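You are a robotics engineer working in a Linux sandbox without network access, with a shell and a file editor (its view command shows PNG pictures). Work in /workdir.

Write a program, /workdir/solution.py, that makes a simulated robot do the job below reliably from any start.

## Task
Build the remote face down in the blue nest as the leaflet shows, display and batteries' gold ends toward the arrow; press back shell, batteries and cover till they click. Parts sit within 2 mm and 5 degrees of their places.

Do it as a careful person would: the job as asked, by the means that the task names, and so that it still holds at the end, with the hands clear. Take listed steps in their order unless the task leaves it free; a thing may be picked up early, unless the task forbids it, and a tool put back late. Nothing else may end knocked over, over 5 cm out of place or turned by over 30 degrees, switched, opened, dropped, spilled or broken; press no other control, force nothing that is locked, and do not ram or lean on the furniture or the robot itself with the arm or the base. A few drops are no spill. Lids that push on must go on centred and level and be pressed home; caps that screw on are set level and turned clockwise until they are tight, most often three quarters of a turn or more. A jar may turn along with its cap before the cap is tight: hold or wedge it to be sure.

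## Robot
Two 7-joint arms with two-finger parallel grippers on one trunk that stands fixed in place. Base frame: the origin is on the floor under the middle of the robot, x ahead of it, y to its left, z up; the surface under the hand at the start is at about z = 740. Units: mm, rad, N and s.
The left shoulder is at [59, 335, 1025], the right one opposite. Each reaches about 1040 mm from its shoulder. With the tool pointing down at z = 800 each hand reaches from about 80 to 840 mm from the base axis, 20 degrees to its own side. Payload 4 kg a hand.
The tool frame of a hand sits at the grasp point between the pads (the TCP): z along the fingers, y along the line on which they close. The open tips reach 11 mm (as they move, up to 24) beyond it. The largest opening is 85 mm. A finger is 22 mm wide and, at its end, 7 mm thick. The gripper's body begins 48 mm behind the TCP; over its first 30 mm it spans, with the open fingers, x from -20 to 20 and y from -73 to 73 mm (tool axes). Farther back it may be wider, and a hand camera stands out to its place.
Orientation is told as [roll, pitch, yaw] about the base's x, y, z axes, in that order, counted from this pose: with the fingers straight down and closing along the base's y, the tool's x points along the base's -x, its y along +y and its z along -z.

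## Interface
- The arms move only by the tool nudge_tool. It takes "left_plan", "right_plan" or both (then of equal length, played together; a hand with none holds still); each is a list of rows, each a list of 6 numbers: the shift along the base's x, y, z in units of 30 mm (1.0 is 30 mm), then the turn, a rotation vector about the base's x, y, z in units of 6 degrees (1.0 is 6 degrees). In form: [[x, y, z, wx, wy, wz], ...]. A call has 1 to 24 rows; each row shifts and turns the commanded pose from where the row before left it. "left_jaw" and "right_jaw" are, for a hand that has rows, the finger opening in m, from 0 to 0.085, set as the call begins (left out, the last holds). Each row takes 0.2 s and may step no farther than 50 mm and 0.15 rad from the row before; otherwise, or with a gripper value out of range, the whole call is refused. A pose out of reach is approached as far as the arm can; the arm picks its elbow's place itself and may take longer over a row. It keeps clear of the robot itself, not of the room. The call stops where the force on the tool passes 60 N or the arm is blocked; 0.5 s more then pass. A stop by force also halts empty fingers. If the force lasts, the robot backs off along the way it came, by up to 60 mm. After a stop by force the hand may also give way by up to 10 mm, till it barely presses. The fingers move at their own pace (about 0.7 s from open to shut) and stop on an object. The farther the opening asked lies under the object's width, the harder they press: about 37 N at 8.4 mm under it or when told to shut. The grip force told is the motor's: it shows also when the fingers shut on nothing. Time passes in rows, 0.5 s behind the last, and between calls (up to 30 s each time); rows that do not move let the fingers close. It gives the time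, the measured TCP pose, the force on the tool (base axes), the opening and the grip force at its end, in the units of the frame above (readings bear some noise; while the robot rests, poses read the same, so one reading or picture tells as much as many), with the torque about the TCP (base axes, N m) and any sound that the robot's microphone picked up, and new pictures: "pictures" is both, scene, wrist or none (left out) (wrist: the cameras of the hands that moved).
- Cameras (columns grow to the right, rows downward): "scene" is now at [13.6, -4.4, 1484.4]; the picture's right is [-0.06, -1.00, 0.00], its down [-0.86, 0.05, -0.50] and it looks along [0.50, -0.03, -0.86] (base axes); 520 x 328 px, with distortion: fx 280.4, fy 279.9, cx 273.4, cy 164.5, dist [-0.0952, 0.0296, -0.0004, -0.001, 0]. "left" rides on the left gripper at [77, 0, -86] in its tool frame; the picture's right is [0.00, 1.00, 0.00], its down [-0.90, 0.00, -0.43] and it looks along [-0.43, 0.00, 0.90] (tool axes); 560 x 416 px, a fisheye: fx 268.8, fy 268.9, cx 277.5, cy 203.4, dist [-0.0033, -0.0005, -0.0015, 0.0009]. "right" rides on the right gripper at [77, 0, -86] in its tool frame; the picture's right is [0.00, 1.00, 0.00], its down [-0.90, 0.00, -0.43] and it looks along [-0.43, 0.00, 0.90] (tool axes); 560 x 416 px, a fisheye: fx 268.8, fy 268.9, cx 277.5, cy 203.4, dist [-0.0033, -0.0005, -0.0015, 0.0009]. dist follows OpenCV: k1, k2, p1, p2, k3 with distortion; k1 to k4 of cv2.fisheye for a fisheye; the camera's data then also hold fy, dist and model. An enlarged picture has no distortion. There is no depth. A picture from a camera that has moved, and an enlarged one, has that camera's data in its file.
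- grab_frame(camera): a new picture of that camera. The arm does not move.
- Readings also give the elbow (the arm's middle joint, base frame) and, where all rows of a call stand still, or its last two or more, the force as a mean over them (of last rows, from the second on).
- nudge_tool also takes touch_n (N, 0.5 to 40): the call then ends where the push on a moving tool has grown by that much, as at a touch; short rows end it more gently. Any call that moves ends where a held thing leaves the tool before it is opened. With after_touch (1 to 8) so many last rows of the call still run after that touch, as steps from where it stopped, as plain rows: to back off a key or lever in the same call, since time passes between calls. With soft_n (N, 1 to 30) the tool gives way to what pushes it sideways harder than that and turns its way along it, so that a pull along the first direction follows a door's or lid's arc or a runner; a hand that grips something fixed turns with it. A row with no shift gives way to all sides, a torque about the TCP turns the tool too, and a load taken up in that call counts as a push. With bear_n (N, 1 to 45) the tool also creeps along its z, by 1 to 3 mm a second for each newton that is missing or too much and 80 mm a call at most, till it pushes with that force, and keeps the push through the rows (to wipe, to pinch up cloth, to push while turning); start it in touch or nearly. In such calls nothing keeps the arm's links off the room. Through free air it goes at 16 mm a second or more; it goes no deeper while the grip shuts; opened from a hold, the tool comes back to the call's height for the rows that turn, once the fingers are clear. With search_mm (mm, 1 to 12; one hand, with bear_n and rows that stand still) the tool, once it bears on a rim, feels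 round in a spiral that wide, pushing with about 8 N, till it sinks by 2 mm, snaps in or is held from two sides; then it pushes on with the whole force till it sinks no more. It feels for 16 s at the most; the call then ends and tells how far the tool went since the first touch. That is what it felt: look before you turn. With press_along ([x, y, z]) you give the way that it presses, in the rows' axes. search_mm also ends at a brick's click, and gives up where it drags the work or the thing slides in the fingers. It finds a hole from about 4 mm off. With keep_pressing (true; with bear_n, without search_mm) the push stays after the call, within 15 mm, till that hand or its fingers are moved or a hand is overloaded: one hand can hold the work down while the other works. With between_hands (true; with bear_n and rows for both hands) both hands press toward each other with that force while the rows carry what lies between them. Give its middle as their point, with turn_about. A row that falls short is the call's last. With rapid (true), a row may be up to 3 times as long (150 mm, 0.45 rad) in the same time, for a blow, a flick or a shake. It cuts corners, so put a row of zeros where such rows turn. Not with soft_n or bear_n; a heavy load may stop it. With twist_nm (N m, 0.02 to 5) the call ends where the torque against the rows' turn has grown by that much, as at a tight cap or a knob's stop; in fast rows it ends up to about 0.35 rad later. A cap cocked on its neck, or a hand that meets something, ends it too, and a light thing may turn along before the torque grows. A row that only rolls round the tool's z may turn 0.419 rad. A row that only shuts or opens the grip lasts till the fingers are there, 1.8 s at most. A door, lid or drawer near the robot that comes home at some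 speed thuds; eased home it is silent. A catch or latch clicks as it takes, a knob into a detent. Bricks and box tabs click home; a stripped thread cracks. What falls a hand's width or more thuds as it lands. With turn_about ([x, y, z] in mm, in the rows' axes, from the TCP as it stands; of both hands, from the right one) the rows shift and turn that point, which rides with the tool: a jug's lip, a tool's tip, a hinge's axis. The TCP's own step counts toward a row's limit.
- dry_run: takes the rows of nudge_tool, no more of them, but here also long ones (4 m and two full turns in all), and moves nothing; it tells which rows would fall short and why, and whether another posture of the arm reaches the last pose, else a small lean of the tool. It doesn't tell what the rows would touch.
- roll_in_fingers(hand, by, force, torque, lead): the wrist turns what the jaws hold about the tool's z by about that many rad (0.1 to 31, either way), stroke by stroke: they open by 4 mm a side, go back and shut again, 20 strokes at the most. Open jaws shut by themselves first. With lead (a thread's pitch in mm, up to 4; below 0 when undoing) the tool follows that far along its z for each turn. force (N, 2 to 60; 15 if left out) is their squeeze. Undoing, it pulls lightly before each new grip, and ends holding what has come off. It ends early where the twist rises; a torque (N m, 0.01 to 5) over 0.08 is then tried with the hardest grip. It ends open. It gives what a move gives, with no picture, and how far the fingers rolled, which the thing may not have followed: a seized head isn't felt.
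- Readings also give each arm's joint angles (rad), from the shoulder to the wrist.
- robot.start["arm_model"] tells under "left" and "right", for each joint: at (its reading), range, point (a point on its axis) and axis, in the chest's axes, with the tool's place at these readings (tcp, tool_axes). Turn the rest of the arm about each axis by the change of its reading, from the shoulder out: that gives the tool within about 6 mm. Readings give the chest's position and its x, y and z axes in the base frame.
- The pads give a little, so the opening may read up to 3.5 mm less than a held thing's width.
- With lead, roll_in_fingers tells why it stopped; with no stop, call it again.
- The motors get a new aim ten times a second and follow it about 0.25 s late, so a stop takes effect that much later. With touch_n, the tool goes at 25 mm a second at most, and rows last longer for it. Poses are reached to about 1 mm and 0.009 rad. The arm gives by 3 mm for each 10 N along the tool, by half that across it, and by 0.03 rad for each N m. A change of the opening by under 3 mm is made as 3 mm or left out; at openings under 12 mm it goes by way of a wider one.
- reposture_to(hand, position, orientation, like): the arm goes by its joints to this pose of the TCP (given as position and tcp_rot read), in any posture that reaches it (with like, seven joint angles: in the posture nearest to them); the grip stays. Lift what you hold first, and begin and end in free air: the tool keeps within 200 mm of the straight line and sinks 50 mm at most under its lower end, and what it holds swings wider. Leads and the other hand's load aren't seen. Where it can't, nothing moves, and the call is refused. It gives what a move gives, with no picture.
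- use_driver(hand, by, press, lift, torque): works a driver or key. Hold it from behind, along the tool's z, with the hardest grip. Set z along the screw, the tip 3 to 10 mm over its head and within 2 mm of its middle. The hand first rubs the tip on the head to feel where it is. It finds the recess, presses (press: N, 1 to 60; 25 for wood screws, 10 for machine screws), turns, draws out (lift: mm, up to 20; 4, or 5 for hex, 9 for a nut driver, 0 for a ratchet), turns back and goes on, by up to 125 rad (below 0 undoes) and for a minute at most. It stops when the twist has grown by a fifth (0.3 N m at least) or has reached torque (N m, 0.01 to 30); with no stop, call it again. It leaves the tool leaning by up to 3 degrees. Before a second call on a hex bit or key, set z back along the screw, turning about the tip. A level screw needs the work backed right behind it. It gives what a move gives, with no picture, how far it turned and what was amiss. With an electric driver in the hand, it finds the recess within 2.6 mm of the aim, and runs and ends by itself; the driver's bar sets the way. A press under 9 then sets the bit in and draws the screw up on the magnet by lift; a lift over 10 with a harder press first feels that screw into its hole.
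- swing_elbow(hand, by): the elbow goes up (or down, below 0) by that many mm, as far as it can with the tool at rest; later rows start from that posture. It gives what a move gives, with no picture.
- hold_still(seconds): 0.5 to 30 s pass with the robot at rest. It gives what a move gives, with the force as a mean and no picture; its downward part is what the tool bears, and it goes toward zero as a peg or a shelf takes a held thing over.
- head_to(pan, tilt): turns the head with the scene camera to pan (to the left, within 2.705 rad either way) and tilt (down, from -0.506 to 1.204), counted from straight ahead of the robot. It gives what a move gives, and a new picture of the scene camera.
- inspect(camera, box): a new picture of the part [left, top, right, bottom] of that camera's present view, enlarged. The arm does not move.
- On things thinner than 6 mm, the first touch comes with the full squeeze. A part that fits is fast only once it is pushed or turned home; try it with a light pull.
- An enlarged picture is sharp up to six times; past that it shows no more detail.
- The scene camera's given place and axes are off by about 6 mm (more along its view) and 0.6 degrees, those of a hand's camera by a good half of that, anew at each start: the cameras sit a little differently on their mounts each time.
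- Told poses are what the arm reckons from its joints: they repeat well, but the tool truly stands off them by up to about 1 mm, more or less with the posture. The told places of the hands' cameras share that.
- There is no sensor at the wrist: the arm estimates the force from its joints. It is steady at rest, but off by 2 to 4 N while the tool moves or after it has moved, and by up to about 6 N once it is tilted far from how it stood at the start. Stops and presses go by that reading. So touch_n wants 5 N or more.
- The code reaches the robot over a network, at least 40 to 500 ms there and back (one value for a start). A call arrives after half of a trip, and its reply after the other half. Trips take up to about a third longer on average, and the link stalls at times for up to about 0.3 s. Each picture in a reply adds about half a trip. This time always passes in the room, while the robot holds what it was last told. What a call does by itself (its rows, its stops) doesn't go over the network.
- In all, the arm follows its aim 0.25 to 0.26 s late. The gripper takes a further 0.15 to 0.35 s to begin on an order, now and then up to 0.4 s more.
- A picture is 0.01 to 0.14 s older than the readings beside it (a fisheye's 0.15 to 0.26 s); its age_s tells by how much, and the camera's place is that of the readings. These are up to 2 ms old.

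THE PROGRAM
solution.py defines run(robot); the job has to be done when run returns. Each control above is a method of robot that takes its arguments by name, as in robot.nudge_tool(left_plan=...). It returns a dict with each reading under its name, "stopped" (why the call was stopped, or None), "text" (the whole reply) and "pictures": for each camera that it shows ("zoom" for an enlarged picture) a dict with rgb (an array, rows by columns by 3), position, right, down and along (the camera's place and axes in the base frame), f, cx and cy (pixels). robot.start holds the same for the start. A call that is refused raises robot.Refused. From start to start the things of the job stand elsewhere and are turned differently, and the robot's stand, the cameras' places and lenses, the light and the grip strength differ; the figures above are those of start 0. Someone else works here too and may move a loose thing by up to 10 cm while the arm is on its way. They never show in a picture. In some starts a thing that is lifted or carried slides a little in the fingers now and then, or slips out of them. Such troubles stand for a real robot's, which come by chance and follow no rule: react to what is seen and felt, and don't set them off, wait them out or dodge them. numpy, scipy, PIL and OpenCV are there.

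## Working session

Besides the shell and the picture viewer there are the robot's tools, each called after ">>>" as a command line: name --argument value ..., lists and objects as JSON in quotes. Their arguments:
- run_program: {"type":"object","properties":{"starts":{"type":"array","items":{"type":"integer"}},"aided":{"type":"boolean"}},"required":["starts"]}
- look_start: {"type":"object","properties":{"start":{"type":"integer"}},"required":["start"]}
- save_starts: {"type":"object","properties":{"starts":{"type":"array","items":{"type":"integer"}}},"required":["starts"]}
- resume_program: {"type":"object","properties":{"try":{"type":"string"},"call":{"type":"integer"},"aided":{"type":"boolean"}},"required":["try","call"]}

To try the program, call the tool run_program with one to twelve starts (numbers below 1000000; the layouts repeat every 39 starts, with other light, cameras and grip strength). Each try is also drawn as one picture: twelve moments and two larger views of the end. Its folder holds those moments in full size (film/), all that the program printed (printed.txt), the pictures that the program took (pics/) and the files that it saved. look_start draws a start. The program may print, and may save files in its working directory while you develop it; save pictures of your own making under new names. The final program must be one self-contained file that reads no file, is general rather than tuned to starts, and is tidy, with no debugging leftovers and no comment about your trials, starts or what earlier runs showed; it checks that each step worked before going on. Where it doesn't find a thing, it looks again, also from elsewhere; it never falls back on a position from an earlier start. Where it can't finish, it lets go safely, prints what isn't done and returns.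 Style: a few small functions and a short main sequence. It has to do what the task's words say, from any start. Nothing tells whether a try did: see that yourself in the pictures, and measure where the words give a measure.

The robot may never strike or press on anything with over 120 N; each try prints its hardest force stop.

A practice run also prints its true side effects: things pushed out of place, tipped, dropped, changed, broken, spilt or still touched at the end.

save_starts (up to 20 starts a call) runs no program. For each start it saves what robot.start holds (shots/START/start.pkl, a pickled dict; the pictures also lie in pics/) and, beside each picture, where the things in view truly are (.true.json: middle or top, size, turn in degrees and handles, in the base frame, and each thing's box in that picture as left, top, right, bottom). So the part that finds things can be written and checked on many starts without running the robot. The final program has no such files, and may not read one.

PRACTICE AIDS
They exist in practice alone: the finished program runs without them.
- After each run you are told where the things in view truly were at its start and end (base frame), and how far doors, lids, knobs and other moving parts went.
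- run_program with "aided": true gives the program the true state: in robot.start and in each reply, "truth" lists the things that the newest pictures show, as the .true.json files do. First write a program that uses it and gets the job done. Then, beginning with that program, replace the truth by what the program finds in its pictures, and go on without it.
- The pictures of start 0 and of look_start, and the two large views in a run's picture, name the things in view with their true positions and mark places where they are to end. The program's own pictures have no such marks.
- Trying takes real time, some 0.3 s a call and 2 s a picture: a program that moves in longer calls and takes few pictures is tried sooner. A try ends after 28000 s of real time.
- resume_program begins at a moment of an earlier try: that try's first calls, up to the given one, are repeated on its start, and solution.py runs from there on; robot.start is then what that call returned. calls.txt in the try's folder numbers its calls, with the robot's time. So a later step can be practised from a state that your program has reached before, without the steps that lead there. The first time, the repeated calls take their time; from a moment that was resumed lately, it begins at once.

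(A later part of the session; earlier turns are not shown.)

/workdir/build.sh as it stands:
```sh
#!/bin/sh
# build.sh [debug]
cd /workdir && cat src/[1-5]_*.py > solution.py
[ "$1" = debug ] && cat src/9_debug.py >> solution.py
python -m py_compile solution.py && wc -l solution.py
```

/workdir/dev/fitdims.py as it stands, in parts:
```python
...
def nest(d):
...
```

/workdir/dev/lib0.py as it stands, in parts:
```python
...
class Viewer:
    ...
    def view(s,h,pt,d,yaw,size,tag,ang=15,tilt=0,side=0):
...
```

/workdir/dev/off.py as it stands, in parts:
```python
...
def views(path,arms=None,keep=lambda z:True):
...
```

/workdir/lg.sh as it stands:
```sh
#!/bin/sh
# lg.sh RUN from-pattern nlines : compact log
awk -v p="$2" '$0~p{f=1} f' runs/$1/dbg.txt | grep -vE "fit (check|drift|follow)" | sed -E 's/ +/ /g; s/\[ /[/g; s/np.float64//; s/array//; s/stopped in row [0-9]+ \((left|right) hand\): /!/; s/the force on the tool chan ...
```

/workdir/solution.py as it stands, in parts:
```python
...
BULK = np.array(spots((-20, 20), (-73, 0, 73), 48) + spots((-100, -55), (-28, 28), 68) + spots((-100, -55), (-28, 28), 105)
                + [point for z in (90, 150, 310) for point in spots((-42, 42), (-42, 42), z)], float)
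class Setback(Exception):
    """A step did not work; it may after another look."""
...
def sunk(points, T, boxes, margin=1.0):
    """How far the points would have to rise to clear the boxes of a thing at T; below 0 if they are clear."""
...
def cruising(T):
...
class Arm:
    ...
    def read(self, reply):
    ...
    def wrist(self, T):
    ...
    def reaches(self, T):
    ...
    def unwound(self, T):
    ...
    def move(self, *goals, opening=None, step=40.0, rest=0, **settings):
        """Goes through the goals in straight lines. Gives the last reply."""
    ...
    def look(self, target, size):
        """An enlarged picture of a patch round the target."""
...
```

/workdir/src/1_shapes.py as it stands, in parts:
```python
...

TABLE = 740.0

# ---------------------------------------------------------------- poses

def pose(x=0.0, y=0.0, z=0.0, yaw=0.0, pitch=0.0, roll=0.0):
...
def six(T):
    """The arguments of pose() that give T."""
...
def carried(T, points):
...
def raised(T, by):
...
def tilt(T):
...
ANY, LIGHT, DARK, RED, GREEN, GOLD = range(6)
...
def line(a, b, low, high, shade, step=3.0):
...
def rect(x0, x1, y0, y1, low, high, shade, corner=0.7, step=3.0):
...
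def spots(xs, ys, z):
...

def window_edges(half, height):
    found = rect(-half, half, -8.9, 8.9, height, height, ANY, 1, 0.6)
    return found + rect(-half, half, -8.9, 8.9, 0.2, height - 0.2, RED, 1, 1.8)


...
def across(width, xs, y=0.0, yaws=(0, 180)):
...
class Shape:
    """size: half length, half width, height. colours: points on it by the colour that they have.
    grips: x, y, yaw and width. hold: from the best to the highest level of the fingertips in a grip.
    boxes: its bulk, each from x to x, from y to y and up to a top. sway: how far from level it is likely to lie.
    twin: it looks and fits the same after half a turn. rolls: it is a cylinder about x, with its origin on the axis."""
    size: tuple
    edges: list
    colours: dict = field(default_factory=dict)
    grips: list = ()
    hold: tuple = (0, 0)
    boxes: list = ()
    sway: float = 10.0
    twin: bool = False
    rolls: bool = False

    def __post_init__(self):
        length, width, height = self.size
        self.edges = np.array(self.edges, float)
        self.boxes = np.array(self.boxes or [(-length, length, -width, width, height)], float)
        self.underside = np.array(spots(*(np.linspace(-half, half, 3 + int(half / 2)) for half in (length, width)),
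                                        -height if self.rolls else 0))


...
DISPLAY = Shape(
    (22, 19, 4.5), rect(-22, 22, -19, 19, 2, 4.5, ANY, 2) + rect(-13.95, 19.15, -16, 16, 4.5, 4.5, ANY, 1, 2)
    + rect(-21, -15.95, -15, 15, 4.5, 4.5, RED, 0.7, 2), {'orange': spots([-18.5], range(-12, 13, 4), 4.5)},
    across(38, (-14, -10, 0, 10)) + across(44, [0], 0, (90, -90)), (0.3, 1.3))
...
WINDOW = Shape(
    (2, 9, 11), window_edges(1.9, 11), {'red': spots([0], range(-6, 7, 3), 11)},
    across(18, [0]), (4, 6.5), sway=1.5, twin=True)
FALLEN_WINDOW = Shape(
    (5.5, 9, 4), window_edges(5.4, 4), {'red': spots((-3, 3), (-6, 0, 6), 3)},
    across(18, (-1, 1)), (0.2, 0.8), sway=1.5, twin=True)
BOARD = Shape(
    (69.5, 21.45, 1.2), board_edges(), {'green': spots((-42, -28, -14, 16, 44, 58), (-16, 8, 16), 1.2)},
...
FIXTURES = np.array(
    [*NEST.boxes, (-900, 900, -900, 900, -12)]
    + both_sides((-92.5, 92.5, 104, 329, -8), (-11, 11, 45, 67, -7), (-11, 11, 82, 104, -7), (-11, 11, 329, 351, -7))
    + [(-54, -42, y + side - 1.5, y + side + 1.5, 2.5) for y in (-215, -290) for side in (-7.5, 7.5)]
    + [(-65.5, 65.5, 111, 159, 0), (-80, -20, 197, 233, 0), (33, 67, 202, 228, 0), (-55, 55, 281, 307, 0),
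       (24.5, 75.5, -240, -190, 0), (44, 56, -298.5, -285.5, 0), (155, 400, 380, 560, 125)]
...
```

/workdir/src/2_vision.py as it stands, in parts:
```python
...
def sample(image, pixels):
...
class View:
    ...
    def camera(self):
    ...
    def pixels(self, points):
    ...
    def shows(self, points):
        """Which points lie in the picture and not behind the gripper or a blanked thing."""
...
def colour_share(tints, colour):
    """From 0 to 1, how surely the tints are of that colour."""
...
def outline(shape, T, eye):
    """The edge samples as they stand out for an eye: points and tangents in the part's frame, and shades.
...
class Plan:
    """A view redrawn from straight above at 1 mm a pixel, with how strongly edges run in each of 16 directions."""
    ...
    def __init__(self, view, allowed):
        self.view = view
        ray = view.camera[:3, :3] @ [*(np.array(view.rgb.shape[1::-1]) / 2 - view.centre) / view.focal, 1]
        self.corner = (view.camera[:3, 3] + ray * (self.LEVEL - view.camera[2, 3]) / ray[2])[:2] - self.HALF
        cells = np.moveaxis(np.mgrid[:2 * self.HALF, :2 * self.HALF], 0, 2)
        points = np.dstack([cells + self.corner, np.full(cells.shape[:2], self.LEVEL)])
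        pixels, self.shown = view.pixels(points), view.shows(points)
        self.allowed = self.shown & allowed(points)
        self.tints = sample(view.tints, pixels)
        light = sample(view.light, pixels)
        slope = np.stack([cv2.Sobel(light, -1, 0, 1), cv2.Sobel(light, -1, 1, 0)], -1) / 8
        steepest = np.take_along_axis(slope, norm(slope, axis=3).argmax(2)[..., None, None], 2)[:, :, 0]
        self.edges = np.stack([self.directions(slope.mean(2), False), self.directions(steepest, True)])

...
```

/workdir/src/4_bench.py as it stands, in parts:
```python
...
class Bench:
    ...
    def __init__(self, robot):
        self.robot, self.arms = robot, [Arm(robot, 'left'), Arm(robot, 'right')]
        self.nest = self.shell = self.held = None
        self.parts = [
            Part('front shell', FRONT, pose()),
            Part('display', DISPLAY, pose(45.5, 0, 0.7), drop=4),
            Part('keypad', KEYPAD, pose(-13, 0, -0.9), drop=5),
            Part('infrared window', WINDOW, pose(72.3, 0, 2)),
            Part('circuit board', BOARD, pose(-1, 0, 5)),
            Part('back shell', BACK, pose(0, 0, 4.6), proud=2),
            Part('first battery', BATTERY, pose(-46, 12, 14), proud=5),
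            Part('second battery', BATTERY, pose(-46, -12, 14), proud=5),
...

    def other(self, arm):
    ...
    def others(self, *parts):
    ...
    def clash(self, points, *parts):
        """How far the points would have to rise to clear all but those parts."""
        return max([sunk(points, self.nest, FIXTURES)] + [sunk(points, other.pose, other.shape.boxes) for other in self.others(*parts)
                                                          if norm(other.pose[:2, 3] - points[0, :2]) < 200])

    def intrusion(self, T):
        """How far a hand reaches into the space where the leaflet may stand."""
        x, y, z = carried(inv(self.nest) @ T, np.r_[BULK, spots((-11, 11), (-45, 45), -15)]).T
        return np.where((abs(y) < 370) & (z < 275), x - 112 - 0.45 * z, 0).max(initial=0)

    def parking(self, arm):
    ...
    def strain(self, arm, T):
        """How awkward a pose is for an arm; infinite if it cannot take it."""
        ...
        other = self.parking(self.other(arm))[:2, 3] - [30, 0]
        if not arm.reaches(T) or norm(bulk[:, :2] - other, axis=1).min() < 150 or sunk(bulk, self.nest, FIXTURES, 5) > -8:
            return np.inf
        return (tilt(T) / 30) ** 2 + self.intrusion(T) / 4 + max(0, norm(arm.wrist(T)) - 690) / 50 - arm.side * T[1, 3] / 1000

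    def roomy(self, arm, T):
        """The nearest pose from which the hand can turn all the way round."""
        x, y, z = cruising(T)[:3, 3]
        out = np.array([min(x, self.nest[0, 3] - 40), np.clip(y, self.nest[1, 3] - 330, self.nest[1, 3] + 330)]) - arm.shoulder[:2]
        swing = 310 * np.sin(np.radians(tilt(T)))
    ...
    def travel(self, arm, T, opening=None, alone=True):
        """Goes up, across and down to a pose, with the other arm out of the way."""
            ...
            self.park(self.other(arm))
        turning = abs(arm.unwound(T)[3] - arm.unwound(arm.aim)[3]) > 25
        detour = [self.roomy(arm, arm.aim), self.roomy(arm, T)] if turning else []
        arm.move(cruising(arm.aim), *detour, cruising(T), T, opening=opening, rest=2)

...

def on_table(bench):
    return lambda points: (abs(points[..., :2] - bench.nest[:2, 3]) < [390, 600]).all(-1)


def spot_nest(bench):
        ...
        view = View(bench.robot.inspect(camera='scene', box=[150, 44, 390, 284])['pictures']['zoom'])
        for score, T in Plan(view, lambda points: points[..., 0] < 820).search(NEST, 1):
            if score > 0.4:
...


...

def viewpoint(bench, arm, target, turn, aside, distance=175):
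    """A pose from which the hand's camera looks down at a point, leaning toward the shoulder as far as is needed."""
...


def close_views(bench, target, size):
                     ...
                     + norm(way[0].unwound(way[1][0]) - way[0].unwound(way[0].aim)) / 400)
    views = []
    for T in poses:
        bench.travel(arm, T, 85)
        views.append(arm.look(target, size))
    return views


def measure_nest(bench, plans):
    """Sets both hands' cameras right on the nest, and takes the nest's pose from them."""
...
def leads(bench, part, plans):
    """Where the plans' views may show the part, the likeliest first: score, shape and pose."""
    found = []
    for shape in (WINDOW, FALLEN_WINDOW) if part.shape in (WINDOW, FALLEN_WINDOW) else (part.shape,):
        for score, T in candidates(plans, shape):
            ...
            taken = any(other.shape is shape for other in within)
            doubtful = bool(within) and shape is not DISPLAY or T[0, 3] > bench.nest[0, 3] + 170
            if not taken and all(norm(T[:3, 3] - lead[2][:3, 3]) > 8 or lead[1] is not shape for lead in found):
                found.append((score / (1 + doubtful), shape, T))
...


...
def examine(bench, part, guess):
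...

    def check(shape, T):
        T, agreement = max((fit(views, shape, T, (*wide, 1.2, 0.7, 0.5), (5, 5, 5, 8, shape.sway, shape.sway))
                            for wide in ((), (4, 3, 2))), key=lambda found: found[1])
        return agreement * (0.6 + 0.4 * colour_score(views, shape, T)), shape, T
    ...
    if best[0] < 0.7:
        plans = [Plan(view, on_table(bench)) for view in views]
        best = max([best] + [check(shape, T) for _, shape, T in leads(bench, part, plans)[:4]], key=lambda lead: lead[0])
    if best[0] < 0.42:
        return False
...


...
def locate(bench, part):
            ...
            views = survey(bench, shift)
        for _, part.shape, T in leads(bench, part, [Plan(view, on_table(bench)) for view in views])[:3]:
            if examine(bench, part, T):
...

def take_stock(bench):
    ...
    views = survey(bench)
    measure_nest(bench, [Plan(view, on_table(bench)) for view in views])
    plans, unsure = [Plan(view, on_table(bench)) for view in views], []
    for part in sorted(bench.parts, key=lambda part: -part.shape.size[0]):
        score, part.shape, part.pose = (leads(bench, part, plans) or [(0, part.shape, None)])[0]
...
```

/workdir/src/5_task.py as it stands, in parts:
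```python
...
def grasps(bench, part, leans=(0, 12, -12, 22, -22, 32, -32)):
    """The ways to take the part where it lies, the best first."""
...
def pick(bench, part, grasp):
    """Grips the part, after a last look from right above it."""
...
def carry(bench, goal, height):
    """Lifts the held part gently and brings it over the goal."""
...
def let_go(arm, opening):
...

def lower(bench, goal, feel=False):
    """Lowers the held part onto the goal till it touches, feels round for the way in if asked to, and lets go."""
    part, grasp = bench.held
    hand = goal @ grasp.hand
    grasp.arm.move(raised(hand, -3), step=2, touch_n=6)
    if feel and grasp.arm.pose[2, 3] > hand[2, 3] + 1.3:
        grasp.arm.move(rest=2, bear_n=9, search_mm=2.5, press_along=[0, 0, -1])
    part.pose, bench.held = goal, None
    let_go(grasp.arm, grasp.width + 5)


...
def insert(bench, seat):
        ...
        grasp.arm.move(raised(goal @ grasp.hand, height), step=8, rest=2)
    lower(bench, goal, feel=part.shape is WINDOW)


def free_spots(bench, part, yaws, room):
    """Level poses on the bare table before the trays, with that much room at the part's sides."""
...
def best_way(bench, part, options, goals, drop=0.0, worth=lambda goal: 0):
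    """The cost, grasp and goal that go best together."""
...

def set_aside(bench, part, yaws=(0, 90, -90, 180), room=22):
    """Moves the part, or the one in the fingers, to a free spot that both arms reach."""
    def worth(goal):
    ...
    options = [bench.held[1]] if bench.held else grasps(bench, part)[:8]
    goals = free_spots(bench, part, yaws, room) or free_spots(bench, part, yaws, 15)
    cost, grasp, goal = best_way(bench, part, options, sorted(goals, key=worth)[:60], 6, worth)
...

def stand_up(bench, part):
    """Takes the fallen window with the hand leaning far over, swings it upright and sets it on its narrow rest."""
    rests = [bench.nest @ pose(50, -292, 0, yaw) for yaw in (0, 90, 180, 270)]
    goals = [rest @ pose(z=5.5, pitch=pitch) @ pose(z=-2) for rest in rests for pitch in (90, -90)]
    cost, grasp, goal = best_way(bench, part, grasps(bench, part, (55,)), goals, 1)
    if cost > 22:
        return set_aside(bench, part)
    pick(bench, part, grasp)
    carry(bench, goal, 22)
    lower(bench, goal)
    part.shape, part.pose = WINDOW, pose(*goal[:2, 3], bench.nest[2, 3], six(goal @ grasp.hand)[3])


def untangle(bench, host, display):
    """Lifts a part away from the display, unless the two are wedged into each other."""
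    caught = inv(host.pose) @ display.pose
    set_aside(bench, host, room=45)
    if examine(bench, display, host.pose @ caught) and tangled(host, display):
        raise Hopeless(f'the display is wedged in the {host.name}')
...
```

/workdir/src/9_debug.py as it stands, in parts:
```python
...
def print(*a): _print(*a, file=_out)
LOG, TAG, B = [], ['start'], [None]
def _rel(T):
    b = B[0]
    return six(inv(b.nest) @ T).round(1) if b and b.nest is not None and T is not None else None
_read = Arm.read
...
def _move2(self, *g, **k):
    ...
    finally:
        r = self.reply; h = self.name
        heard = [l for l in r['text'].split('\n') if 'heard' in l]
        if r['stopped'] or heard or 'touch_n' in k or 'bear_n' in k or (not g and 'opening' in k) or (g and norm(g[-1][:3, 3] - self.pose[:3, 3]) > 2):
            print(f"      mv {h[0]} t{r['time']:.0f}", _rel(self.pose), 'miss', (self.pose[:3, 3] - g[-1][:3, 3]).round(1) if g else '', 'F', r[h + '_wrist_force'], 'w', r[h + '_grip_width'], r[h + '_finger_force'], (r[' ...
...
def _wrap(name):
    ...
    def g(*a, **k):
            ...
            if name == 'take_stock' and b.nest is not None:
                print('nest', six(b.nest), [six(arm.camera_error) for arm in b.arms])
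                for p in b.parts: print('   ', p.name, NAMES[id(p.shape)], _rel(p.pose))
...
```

```bash
cd /workdir && cp -r src dev/src_ctx4 && python - <<'E'
import re
def sub(f,a,b,n=1):
    s=open(f).read(); assert s.count(a)>=1,(f,a); assert n!=1 or s.count(a)==1,(f,a,s.count(a)); open(f,'w').write(s.replace(a,b))
f='src/1_shapes.py'
sub(f,'''def window_edges(half, height):
    found = rect(-half, half, -8.9, 8.9, height, height, ANY, 1, 0.6)
    return found + rect(-half, half, -8.9, 8.9, 0.2, height - 0.2, RED, 1, 1.8)
''','''def window_edges(half, height, bevel):
    found = []
    for side in (1, -1):
        found += line((half * side, -8 * side), (half * side, 8 * side), 0, height, RED, 1.5)
        found += line(((half - 1) * side, 9 * side), ((1 - half) * side, 9 * side), bevel, height - bevel, RED, half / 8)
    return found
''')
sub(f,'''    (2, 9, 11), window_edges(1.9, 11), {'red': spots([0], range(-6, 7, 3), 11)},
    across(18, [0]), (4, 6.5), sway=1.5, twin=True)
''','''    (2, 9, 11), window_edges(2, 11, 0), {'red': spots([0], range(-6, 7, 3), 11)},
    across(18, [0]), (4, 6.5), sway=1.5, twin=True)
SET_WINDOW = replace(WINDOW, edges=rect(-1.9, 1.9, -8.9, 8.9, 11, 11, ANY, 1, 0.8), boxes=(), bob=0.3)
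''')
sub(f,'''window_edges(5.4, 4), {'red': spots((-3, 3), (-6, 0, 6), 3)},
    across(18, (-1, 1)), (0.2, 0.8), sway=1.5, twin=True)
''','''window_edges(5.5, 4, 0.8), {'red': spots((-3, 3), (-6, 0, 6), 3)},
    [(2.5, 0, 0, 18), (-2.5, 0, 180, 18)], (0.2, 0.8), sway=1.5, twin=True)
WINDOWS = WINDOW, FALLEN_WINDOW, SET_WINDOW
''')
sub(f,'''    boxes: its bulk, each from x to x, from y to y and up to a top. sway: how far from level it is likely to lie.
''','''    boxes: its bulk, each from x to x, from y to y and up to a top.
    sway and bob: how far from level, and from the height at which it is thought to be, it is likely to lie.
''')
sub(f,'''    sway: float = 10.0
''','''    sway: float = 10.0
    bob: float = 5.0
''')

f='src/4_bench.py'
sub(f,'self.nest = self.shell = self.held = None','self.nest = self.leaflet = self.shell = self.held = None')
sub(f,'''        return max([sunk(points, self.nest, FIXTURES)] + [sunk(points, other.pose, other.shape.boxes) for other in self.others(*parts)
                                                          if norm(other.pose[:2, 3] - points[0, :2]) < 200])
''','''        near = [other for other in self.others(*parts) if norm(points[:, :2] - other.pose[:2, 3], axis=1).min() < 85]
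        return max([sunk(points, self.nest, FIXTURES)] + [sunk(points, other.pose, other.shape.boxes) for other in near])
''')
sub(f,'''        """How far a hand reaches into the space where the leaflet may stand."""
        x, y, z = carried(inv(self.nest) @ T, np.r_[BULK, spots((-11, 11), (-45, 45), -15)]).T
        return np.where((abs(y) < 370) & (z < 275), x - 112 - 0.45 * z, 0).max(initial=0)
''','''        """How far a hand reaches into the leaflet; below 0 if it is clear."""
        x, y, z = carried(inv(self.leaflet) @ T, np.r_[BULK, spots((-11, 11), (-45, 45), -15)]).T
        return np.min([x - LEAFLET_SLOPE * z, 215 - abs(y), 265 - z], axis=0).max()
''')
sub(f,'''        if not arm.reaches(T) or norm(bulk[:, :2] - other, axis=1).min() < 150 or sunk(bulk, self.nest, FIXTURES, 5) > -8:
            return np.inf
        return (tilt(T) / 30) ** 2 + self.intrusion(T) / 4 + max(0, norm(arm.wrist(T)) - 690) / 50 - arm.side * T[1, 3] / 1000
''','''        if not arm.reaches(T) or norm(bulk[:, :2] - other, axis=1).min() < 150 or sunk(bulk, self.nest, FIXTURES, 5) > -8:
            return np.inf
        intrusion = self.intrusion(T)
        if intrusion > -10 or arm.side * T[1, 2] > 0.4:
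            return np.inf
        stretch = max(0, norm(arm.wrist(T)) - 690)
        return (tilt(T) / 30) ** 2 + max(0, intrusion + 35) / 5 + stretch / 50 - arm.side * T[1, 3] / 1000
''')
sub(f,'''        turning = abs(arm.unwound(T)[3] - arm.unwound(arm.aim)[3]) > 25
        detour = [self.roomy(arm, arm.aim), self.roomy(arm, T)] if turning else []
''','''        start, end = arm.unwound(cruising(arm.aim)), arm.unwound(cruising(T))
        grazing = self.leaflet is not None and max(self.intrusion(pose(*way)) for way in np.linspace(start, end, 20)) > -10
        detour = [self.roomy(arm, arm.aim), self.roomy(arm, T)] if grazing or abs(end[3] - start[3]) > 25 else []
''')
sub(f,'''def on_table(bench):
    return lambda points: (abs(points[..., :2] - bench.nest[:2, 3]) < [390, 600]).all(-1)
''','''def plans_of(bench, views):
    """The views from above, for the part of the table that the leaflet does not hide."""
    def allowed(eye, points):
        eye, ends = (carried(inv(bench.leaflet), p) @ [[1, 0, 0], [0, 1, 0], [-LEAFLET_SLOPE, 0, 1]] for p in (eye, points))
        crossing = eye + (ends - eye) * eye[0] / np.minimum(eye[0] - ends[..., :1], -1)
        hidden = (ends[..., 0] > 0) & (abs(crossing[..., 1]) < 215) & (crossing[..., 2] < 275)
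        return ~hidden & (abs(points[..., :2] - bench.nest[:2, 3]) < [390, 600]).all(-1)
    return [Plan(view, allowed) for view in views]
''')
sub(f,'Plan(view, lambda points: points[..., 0] < 820)','Plan(view, lambda eye, points: points[..., 0] < 820)')
sub(f,'''def viewpoint(bench''','''def spot_leaflet(bench, views):
    """Finds the middle of the leaflet's foot, by the white within its outline."""
    feet = [bench.nest @ pose(x, y, -12, yaw) for x, y, yaw in product(range(80, 230, 7), range(-192, 193, 12), range(-21, 22, 3))]

    def whiteness(inset):
        rim = spots([inset], range(-200, 201, 20), max(0, inset) / LEAFLET_SLOPE)
        rim += [(z * LEAFLET_SLOPE, (210 - inset) * side, z) for z in range(10, 135, 13) for side in (1, -1)]
        points = np.array([carried(foot, rim) for foot in feet])
        shown = [view.shows(points) for view in views]
        white = sum(sample(colour_share(view.tints, 'white'), view.pixels(points)) * mask for view, mask in zip(views, shown))
        return (white / np.maximum(sum(shown), 1)).mean(1)
    scores = whiteness(4) - whiteness(-7)
    if scores.max() < 0.25:
        raise Setback('the leaflet was not found')
    bench.leaflet = feet[scores.argmax()]


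def viewpoint(bench''')
sub(f,'''    views = []
    for T in poses:
        bench.travel(arm, T, 85)
        views.append(arm.look(target, size))
    return views
''','''    views = []
    for T in poses if all(bench.strain(arm, T) < np.inf for T in poses) else ():
        bench.travel(arm, T, 85)
        views.append(arm.look(target, size))
    return views
''')
sub(f,'for shape in (WINDOW, FALLEN_WINDOW) if part.shape in (WINDOW, FALLEN_WINDOW) else (part.shape,):','for shape in (WINDOW, FALLEN_WINDOW) if part.shape in WINDOWS else (part.shape,):')
sub(f,'''            doubtful = bool(within) and shape is not DISPLAY or T[0, 3] > bench.nest[0, 3] + 170
''','''            doubtful = bool(within) and shape is not DISPLAY
''')
sub(f,'''+ 70)

    def check''','''+ 70)
    if not views:
        return False

    def check''')
sub(f,'(5, 5, 5, 8, shape.sway, shape.sway))\n                            for wide','(5, 5, shape.bob, 8, shape.sway, shape.sway))\n                            for wide')
sub(f,'''        plans = [Plan(view, on_table(bench)) for view in views]
        best = max([best] + [check(shape, T) for _, shape, T in leads(bench, part, plans)[:4]], key=lambda lead: lead[0])
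''','''        found = leads(bench, part, plans_of(bench, views))[:4]
        best = max([best] + [check(shape, T) for _, shape, T in found], key=lambda lead: lead[0])
''')
sub(f,'leads(bench, part, [Plan(view, on_table(bench)) for view in views])[:3]','leads(bench, part, plans_of(bench, views))[:3]')
sub(f,'''    measure_nest(bench, [Plan(view, on_table(bench)) for view in views])
    plans, unsure = [Plan(view, on_table(bench)) for view in views], []
''','''    spot_leaflet(bench, views)
    measure_nest(bench, plans_of(bench, views))
    plans, unsure = plans_of(bench, views), []
''')
sub('src/2_vision.py','self.shown & allowed(points)','self.shown & allowed(view.camera[:3, 3], points)')
sub('src/1_shapes.py','TABLE = 740.0\n','TABLE = 740.0\nLEAFLET_SLOPE = 0.51    # it leans back by that much for each mm of its height\n')

f='src/5_task.py'
sub(f,'''def lower(bench, goal, feel=False):
    """Lowers the held part onto the goal till it touches, feels round for the way in if asked to, and lets go."""
    part, grasp = bench.held
    hand = goal @ grasp.hand
    grasp.arm.move(raised(hand, -3), step=2, touch_n=6)
    if feel and grasp.arm.pose[2, 3] > hand[2, 3] + 1.3:
        grasp.arm.move(rest=2, bear_n=9, search_mm=2.5, press_along=[0, 0, -1])
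    part.pose, bench.held = goal, None
    let_go(grasp.arm, grasp.width + 5)
''','''def release(bench, goal):
    part, grasp = bench.held
    part.pose, bench.held = goal, None
    let_go(grasp.arm, grasp.width + 5)


def lower(bench, goal):
    """Lowers the held part onto the goal till it touches, and lets go."""
    _, grasp = bench.held
    grasp.arm.move(raised(goal @ grasp.hand, -3), step=2, touch_n=6)
    release(bench, goal)


def slot_in(bench, goal):
    """Lowers the held window into its slot; where it meets the rim, lifts it and tries a little to the side."""
    part, grasp = bench.held
    for x, y in ((0, 0), (0, 0), (0.6, 0), (-0.6, 0), (0, 0.6), (0, -0.6)):
        hand = pose(x, y) @ goal @ grasp.hand
        for _ in range(2):
            grasp.arm.move(raised(hand, 4.5), step=4, rest=2)
        grasp.arm.move(raised(hand, -2), step=2, touch_n=6)
        if grasp.arm.pose[2, 3] < hand[2, 3] + 1.3:
            part.shape = SET_WINDOW
            return release(bench, goal)
    raise Setback(f'the {part.name} did not go into its slot')
''')
sub(f,'    lower(bench, goal, feel=part.shape is WINDOW)\n','    (slot_in if part.shape in WINDOWS else lower)(bench, goal)\n')
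sub(f,'''def free_spots(bench, part, yaws, room):''','''def free_spots(bench, part, room, yaws=(0, 90, -90, 180)):''')
sub(f,'''def set_aside(bench, part, yaws=(0, 90, -90, 180), room=22):
    """Moves the part, or the one in the fingers, to a free spot that both arms reach."""''','''def set_aside(bench, part, goals=None):
    """Moves the part, or the one in the fingers, to one of the goals or any free spot that both arms reach."""''')
sub(f,'goals = free_spots(bench, part, yaws, room) or free_spots(bench, part, yaws, 15)','goals = goals or free_spots(bench, part, 22) or free_spots(bench, part, 15)')
sub(f,'set_aside(bench, host, room=45)','set_aside(bench, host, free_spots(bench, host, 45))')
a=open(f).read(); i=a.index('def stand_up'); j=a.index('def untangle')
open(f,'w').write(a[:i]+'''def stand_up(bench, part):
    """Takes the fallen window with the hand lying low toward the robot, swings it upright and sets it down."""
    def suits(T):
        lane = spots(range(-200, 21, 20), range(-60, 61, 20), 8)
        return abs(T[0, 0]) > 0.9 and bench.clash(carried(pose(*T[:3, 3]), lane), part) < 0
    options = [grasp for grasp in grasps(bench, part, [68]) if (part.pose @ grasp.hand)[0, 2] < 0 and suits(part.pose)]
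    goals = [part.pose @ pose(z=5.7, pitch=pitch) @ pose(z=-2) for pitch in (83, -83)]
    cost, grasp, goal = best_way(bench, part, options, goals, 1)
    if cost > 25:
        return set_aside(bench, part, [T for T in free_spots(bench, part, 22, (0, 180)) if suits(T)])
    upright = part.pose
    pick(bench, part, grasp)
    carry(bench, goal, 22)
    lower(bench, goal)
    part.shape, part.pose = WINDOW, upright


'''+a[j:])

f='src/9_debug.py'
sub(f,'''        r = self.reply; h = self.name
''','''        r = self.reply; h = self.name
        MOVES.append((h, self.pose, r[h + '_elbow'], r[h + '_joint angles'], B[0].nest if B[0] else None))
''')
sub(f,"LOG, TAG, B = [], ['start'], [None]","LOG, TAG, B, MOVES = [], ['start'], [None], []")
sub(f,"        b = B[0]\n        print('cpu'","        pickle.dump(MOVES, open('moves.pkl', 'wb'))\n        b = B[0]\n        print('cpu'")
sub(f,"print('nest', six(b.nest),","print('nest', six(b.nest), 'leaflet', _rel(b.leaflet),")
E
./build.sh debug && python -c "
import solution"
```

```text
1285 solution.py
```

>>> run_program --starts '[2,25,30,3]'

```text
start 2: the program ran to its end; ended at 732 s after 411 calls; force stops 0; side effects: none; picture: runs/035_start2/film.png
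truly, at the start (base frame, mm): front shell middle [478.0, 120.0, 744.0], turned -163.0 degrees; rubber keypad middle [678.0, 401.0, 743.0], turned -80.0 degrees; display middle [674.0, 221.0, 754.0], turned -84.0 degrees; circuit board middle [662.0, 87.0, 751.0], turned -88.0 degrees; infrared window middle [697.0, -254.0, 749.0], turned -82.0 degrees; back shell middle [469.0, -110.0, 751.0], turned -82.0 degrees; small battery middle [577.0, -206.0, 757.0], turned -90.0 degrees; small battery middle [577.0, -281.0, 757.0], turned -90.0 degrees; battery cover middle [475.0, -338.0, 743.0], turned -136.0 degrees; leaflet middle [865.0, 55.0, 873.0], turned -88.0 degrees
truly, at the end (base frame, mm): front shell middle [625.0, 10.0, 756.0], turned -90.0 degrees; rubber keypad middle [613.0, 10.0, 754.0], turned -90.0 degrees; display middle [671.0, 9.0, 755.0], turned -90.0 degrees; circuit board middle [625.0, 9.0, 763.0], turned -90.0 degrees; infrared window middle [698.0, 10.0, 759.0], turned -90.0 degrees; back shell middle [625.0, 10.0, 765.0], turned -90.0 degrees; small battery middle [577.0, -206.0, 757.0], turned -90.0 degrees; small battery middle [579.0, 22.0, 766.0], turned -91.0 degrees; battery cover middle [475.0, -338.0, 743.0], turned -136.0 degrees
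Not in place: first battery, second battery, battery cover

start 25: the program ran to its end; ended at 569 s after 274 calls; force stops 0; side effects: none; picture: runs/035_start25/film.png
truly, at the start (base frame, mm): front shell middle [593.0, 290.0, 753.0], turned 121.0 degrees; rubber keypad middle [497.0, 50.0, 743.0], turned -108.0 degrees; display middle [725.0, 225.0, 754.0], turned -90.0 degrees; circuit board middle [772.0, 314.0, 750.0], turned 152.0 degrees; infrared window middle [710.0, -272.0, 746.0], turned -94.0 degrees; back shell middle [485.0, -222.0, 749.0], turned 11.0 degrees; small battery middle [627.0, -206.0, 757.0], turned -90.0 degrees; small battery middle [627.0, -281.0, 757.0], turned -90.0 degrees; battery cover middle [492.0, -64.0, 743.0], turned -52.0 degrees
truly, at the end (base frame, mm): front shell middle [705.0, -1.0, 759.0], turned -84.0 degrees; rubber keypad middle [497.0, 50.0, 743.0], turned -108.0 degrees; display middle [721.0, 11.0, 760.0], turned -90.0 degrees; circuit board middle [772.0, 314.0, 750.0], turned 152.0 degrees; infrared window middle [710.0, -272.0, 746.0], turned -94.0 degrees; back shell middle [485.0, -222.0, 749.0], turned 11.0 degrees; small battery middle [627.0, -206.0, 757.0], turned -90.0 degrees; small battery middle [627.0, -281.0, 757.0], turned -90.0 degrees; battery cover middle [492.0, -64.0, 743.0], turned -52.0 degrees
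Not in place: display, keypad, infrared window, circuit boar

start 30: the program ran to its end; ended at 811 s after 432 calls; force stops 0; side effects: none; picture: runs/035_start30/film.png
truly, at the start (base frame, mm): front shell middle [480.0, 250.0, 746.0], turned 148.0 degrees; rubber keypad middle [456.0, 21.0, 743.0], turned 54.0 degrees; display middle [675.0, 275.0, 754.0], turned -90.0 degrees; circuit board middle [615.0, 432.0, 752.0], turned 12.0 degrees; infrared window middle [624.0, -225.0, 749.0], turned -109.0 degrees; back shell middle [625.0, -75.0, 753.0], turned -90.0 degrees; small battery middle [577.0, -156.0, 757.0], turned -90.0 degrees; small battery middle [577.0, -231.0, 757.0], turned -90.0 degrees; battery cover middle [503.0, -163.0, 745.0], turned 24.0 degrees
truly, at the end (base frame, mm): front shell middle [625.0, 60.0, 756.0], turned -90.0 degrees; rubber keypad middle [612.0, 60.0, 754.0], turned -90.0 degrees; display middle [671.0, 60.0, 755.0], turned -90.0 degrees; circuit board middle [625.0, 60.0, 763.0], turned -90.0 degrees; infrared window middle [698.0, 60.0, 759.0], turned -90.0 degrees; back shell middle [625.0, 60.0, 765.0], turned -90.0 degrees; small battery middle [579.0, 49.0, 771.0], turned -94.0 degrees; small battery middle [579.0, 72.0, 766.0], turned -91.0 degrees; battery cover middle [503.0, -163.0, 745.0], turned 24.0 degrees
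Not in place: second battery, battery cover

start 3: the program ran to its end; ended at 1177 s after 529 calls; force stops 0; side effects: none; picture: runs/035_start3/film.png
truly, at the start (base frame, mm): front shell middle [582.0, 267.0, 756.0], turned -143.0 degrees; rubber keypad middle [475.0, 235.0, 743.0], turned -7.0 degrees; display middle [679.0, 325.0, 754.0], turned -86.0 degrees; circuit board middle [551.0, 432.0, 750.0], turned 131.0 degrees; infrared window middle [609.0, -139.0, 749.0], turned -92.0 degrees; back shell middle [496.0, 35.0, 751.0], turned -107.0 degrees; small battery middle [577.0, -106.0, 757.0], turned -90.0 degrees; small battery middle [577.0, -181.0, 757.0], turned -90.0 degrees; battery cover middle [524.0, -273.0, 743.0], turned 173.0 degrees
truly, at the end (base frame, mm): front shell middle [625.0, 110.0, 756.0], turned -90.0 degrees; rubber keypad middle [612.0, 110.0, 754.0], turned -90.0 degrees; display middle [670.0, 110.0, 755.0], turned -90.0 degrees; circuit board middle [624.0, 110.0, 763.0], turned -90.0 degrees; back shell middle [625.0, 110.0, 765.0], turned -90.0 degrees; small battery middle [579.0, 98.0, 766.0], turned -91.0 degrees; small battery middle [579.0, 122.0, 766.0], turned -90.0 degrees; battery cover middle [579.0, 110.0, 772.0], turned -90.0 degrees
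Not in place: battery cover
```

```bash
cd /workdir && ./lg.sh 035_start2 'locate circuit' 75 140
```

```text
locate circuit board 
 => circuit board BOARD [37.3 76.5 -6.8 2.2 1. 0.5] 
pick circuit board ('left', ([4.6, 0. , 29. , 0. , 0. , 0. ]), 8, (0.0))
 fit pick BOARD [48] q0.94 [38. 76.9 -6.9 2.5 1.1 0.5] d [0.7 0.4 -0. 0.2 0.1 -0. ]
 mv l t295 [43.4 77.1 20.8 2.4 1.1 0.5] miss [0.3 0.2 -0.5] F [-0.6, -0.6, 1.3] w 13.6 0.1 
 mv l t297 [43.6 77. 21.2 2.4 1.1 0.5] miss F [-0.7, -0.7, 1.4] w 8.0 24.8 
insert 
 fit measure_grip BOARD [49] q0.96 [-1.9 -0.5 30.7 -0.1 0.2 -0. ] d [-0.3 -0.3 -0.1 -0.1 0.2 -0.1]
 fit measure_grip BOARD [49] q0.96 [-1.9 -0.5 30.6 -0.1 0.3 -0.5] d [-0.3 -0.3 -0.2 -0.1 0.2 -0.6]
 fit measure_grip BOARD [50] q0.95 [-1.6 -0.5 15.9 0.3 -0.1 -0. ] d [-0. 0.2 -0.2 -0.1 0.2 0. ]
 fit measure_grip BOARD [50] q0.95 [-1.5 -0.4 15.6 0.3 0.1 0. ] d [0. 0.2 -0.6 -0.1 0.5 0. ]
 mv l t305 [4.3 -0.3 32.6 -0.2 -0.4 0.1] miss [0.5 -0.2 2.4] F [-0.9, 1.3, 4.4] w 8.0 25.2 
 mv l t307 [4.2 -0.2 32.6 -0.2 -0.4 0.1] miss F [0.0, 0.7, 0.3] w 12.8 0.0 
locate circuit board 
 => circuit board BOARD [-0.9 -0.3 8.5 0. 0.6 1.1] off [0.4 -0.1 3.5 0. 0.6 1.1]
pick circuit board ('left', ([4.6, 0. , 29. , -0. , 0. , -0. ]), 8, (0.1))
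 fit pick BOARD [53] q0.57 [-1.8 0.2 8.5 0.1 0.6 1.1] d [-1. 0.5 -0. 0.1 -0. 0. ]
 mv l t320 [2.8 -0.4 36.1 0. 0.8 1.1] miss [-0.2 -0.1 -0.6] F [-0.4, -1.3, 2.2] w 13.6 0.0 
 mv l t322 [3.4 -0. 36.7 0.1 0.4 1.4] miss F [-0.1, -1.0, 1.4] w 8.0 25.1 
insert 
 fit measure_grip BOARD [54] q0.80 [-0.9 -0.1 30.7 0.5 -3.5 -0. ] d [0.5 0.2 -0.2 0.4 -3.4 0. ]
 fit measure_grip BOARD [54] q0.95 [-0.7 -0.6 26.5 -0. -0.2 -0.3] d [0.7 -0.3 -4.5 -0.1 -0.1 -0.2]
 fit measure_grip BOARD [55] q0.95 [-1.5 -0.4 15.5 0.1 0.1 -0.3] d [0.3 -0.1 0. 0.2 0.2 0. ]
 fit measure_grip BOARD [55] q0.95 [-1.5 -0.4 15.5 0.2 0.1 -0. ] d [0.3 -0.1 0. 0.2 0.2 0.3]
 mv l t330 [3.1 -0.7 36.7 0.1 -0.2 0.7] miss [0.4 -0.6 2.2] F [-0.6, -1.5, 3.0] w 8.0 24.7 
 mv l t332 [3. -0.3 34.6 -0.4 -0.2 0.7] miss F [0.6, -0.3, 0.5] w 12.8 0.0 
locate circuit board 
 => circuit board BOARD [-1.1 -0.2 8.4 -0.1 0.4 0.2] off [0.2 0. 3.4 -0.1 0.4 0.2]
pick circuit board ('left', ([4.6, 0. , 29. , 0. , 0. , 0. ]), 8, (0.1))
 fit pick BOARD [58] q0.70 [-1.4 -1. 8.4 -0.2 0.4 0.2] d [-0.4 -0.7 -0. -0.1 0. -0. ]
 mv l t345 [3.3 -0.8 36.6 -0. 0.8 0.2] miss [-0. 0.2 -0. ] F [-1.3, -0.3, 1.2] w 14.5 0.1 
 mv l t347 [3.3 -0.8 36.5 -0. 0.8 0.2] miss F [-1.2, -0.2, 1.1] w 8.0 24.7 
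insert 
 fit measure_grip BOARD [59] q0.83 [-0.7 -0.2 31. -0.1 -2.2 0. ] d [0.4 -0.2 -0.2 0.1 -2. -0.1]
 fit measure_grip BOARD [59] q0.90 [-0.5 -0. 29.2 0. -1.2 -1.3] d [0.5 0. -2. 0.3 -1.1 -1.4]
 fit measure_grip BOARD [60] q0.83 [-1.8 0.2 16.4 0.1 2. 0. ] d [-0.4 0.1 0.1 0.3 2.1 0. ]
 fit measure_grip BOARD [60] q0.81 [-2. 0.3 16. 0.2 3.2 0.3] d [-0.6 0.3 -0.2 0.5 3.3 0.3]
 mv l t354 [3.6 -0.8 36.4 -0.2 0.3 0.1] miss [0.4 -0.3 6.4] F [-1.7, -0.8, -0.1] w 8.0 25.0 !touch
 mv l t356 [3.7 -0.8 36.5 -0.2 0.3 0.1] miss F [-1.5, -1.1, -0.6] w 12.4 0.1 
locate circuit board 
 => circuit board BOARD [-0.8 -0.3 8.2 0.1 0.4 0.5] off [0.3 0. 3.2 0. 0.4 0.5]
pick circuit board ('left', ([4.6, -0. , 29. , 0. , 0. , 0. ]), 8, (0.1))
 fit pick BOARD [63] q0.65 [-0.8 -1.1 8.2 -0. 0.4 0.5] d [0. -0.7 -0. -0.1 0. -0. ]
 mv l t370 [3.6 -1.4 35.8 0.2 0.5 0.4] miss [-0.4 -0.1 -0.7] F [-0.1, -1.5, 0.5] w 13.9 0.1 
 mv l t372 [3.9 -1.1 36.8 0.2 0.5 0.4] miss F [0.2, -1.4, 1.2] w 8.0 25.1 
insert 
 fit measure_grip BOARD [64] q0.83 [-0.4 -0.8 30.6 -0.1 -2.1 0.1] d [0.8 -0.2 -0.2 -0. -2.2 -0.1]
 fit measure_grip BOARD [64] q0.88 [-0.3 -0.5 28.8 0.1 -1. -0.7] d [1. 0. -2. 0.2 -1.1 -0.9]
 fit measure_grip BOARD [65] q0.82 [-1.2 0. 15.9 0.2 2.1 -0.2] d [-0.9 0.1 0.1 0.1 2.3 0. ]
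 fit measure_grip BOARD [65] q0.81 [-1.3 0.1 15.6 0.2 3.1 -0.4] d [-1. 0.2 -0.2 0.2 3.3 -0.1]
 mv l t379 [3.2 -1. 36.7 0.4 0. 0.2] miss [0.2 -0.4 6.4] F [-0.9, -0.8, 1.5] w 8.0 25.0 !touch
 mv l t381 [3.2 -1. 36.7 0.4 0. 0.2] miss F [-0.7, -0.8, 1.0] w 12.4 0.1 
locate circuit board 
 => circuit board BOARD [-0.5 -1. 5.9 0. -0.1 -3. ] off [0.5 -0.6 0.9 0. -0.1 -3. ]
locate back shell 
 => back shell BACK [-155.8 -119.6 -9.4 8. -1.3 -0.5] 
pick back shell ('right', ([-6., -0., 24., -0., 0., -0.]), 50.6, (0.0))
 fit pick BACK [70] q0.81 [-155.7 -119.3 -9.5 8. -1.3 -0.5] d [0.2 0.3 -0. -0. 0. -0. ]
 mv r t402 [-162.4 -120.4 13.1 8. -1.3 -0.4] miss [-0.2 -0.4 -0.6] F [-0.7, 1.1, 1.3] w 56.4 0.1 
 mv r t404 [-162.4 -120.3 13.2 8. -1.2 -0.9] miss F [-0.6, -0.2, 1.9] w 50.3 18.7 
insert 
 fit measure_grip BACK [71] q0.88 [0.2 -0.2 32.8 0.1 0.1 -0.1] d [-0. 0.1 -0.3 -0.1 0.1 -0.1]
 fit measure_grip BACK [71] q0.88 [0.2 -0.2 32.5 0.1 0.2 -0.3] d [0. 0.1 -0.6 -0.1 0.2 -0.3]
 fit measure_grip BACK [72] q0.88 [0.4 -0. 17.2 0.1 0.2 -0.1] d [0.2 -0.1 0. -0. 0.1 -0. ]
 fit measure_grip BACK [72] q0.75 [-0.1 0.2 16.3 0.3 1.8 -0.1] d [-0.4 0.1 -0.9 0.2 1.7 -0. ]
 mv r t413 [-5.9 0.2 30.7 -0.2 -0.5 -0.2] miss [0.5 0.4 4.3] F [-0.1, 1.0, 2.0] w 50.3 19.4 !touch
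 mv r t415 [-7.3 -0.1 29.9 -0.2 0. -0.2] miss F [-0.7, -0.5, 0.9] w 55.9 0.0 
locate back shell 
 => back shell BACK [0.5 -0.4 8.6 -0.4 -2.9 0.1] off [0.4 0. 4. -0.4 -2.9 0.1]
press back shell 
 mv r t428 [0.6 0.3 46.1 -0.2 -0.4 0.2] miss [1. 0.7 12.5] F [-4.6, -3.9, 17.3] w 0.0 15.4 
 mv r t430 [-1.9 -1.7 51.7 -0.2 0.2 -0.2] miss [-1.5 -1.3 -12.9] F [-1.3, 0.7, 0.4] w 0.0 17.1 
locate back shell 
 => back shell BACK [-0.6 -0.5 5.9 -0.2 0.2 0.3] off [-0.7 -0.1 1.3 -0.2 0.2 0.3]
press back shell 
```

```bash
cd /workdir && grep "fit check BOARD" runs/035_start2/dbg.txt | sed -E 's/ +/ /g' | cut -c1-120 | head -8; python crop.py 035_start2 2 780 175 51 52
```

```text
 fit check BOARD [46, 47] q0.92 [37.3 76.5 -6.8 2.2 1. 0.5] d [-0.5 -0.2 1.7 -0.1 -0.7 0.1]
 fit check BOARD [46, 47] q0.92 [37.3 76.5 -6.8 2.2 1. 0.5] d [-0.5 -0.2 1.7 -0.1 -0.7 0.1]
 fit check BOARD [51, 52] q0.56 [-0.8 -0.2 8.1 -0. 0.3 1. ] d [ 0.7 -0.1 3.4 -0.1 0.3 1. ]
 fit check BOARD [51, 52] q0.58 [-0.7 -0.3 8.5 0.1 0.6 1.1] d [ 0.7 -0.2 3.8 0. 0.6 1.1]
 fit check BOARD [51, 52] q0.49 [ -4.7 -0.4 8.7 -179.9 -0.7 -1.8] d [ 0. 0. 0.1 -0. 0. -0.1]
 fit check BOARD [51, 52] q0.50 [ -4.7 -0.3 8.7 -179.9 -0.7 -1.6] d [ 0. -0. 0.1 -0. 0. 0.1]
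 fit check BOARD [51, 52] q0.48 [ 15. -0.4 8.7 -179.9 -0.7 -2.1] d [ 0.1 0. 0.1 -0. 0.1 -0.4]
 fit check BOARD [51, 52] q0.48 [ 15. -0.3 8.6 -179.9 -0.7 -1.3] d [ 0.1 -0.1 0. -0. 0.1 0.5]
```

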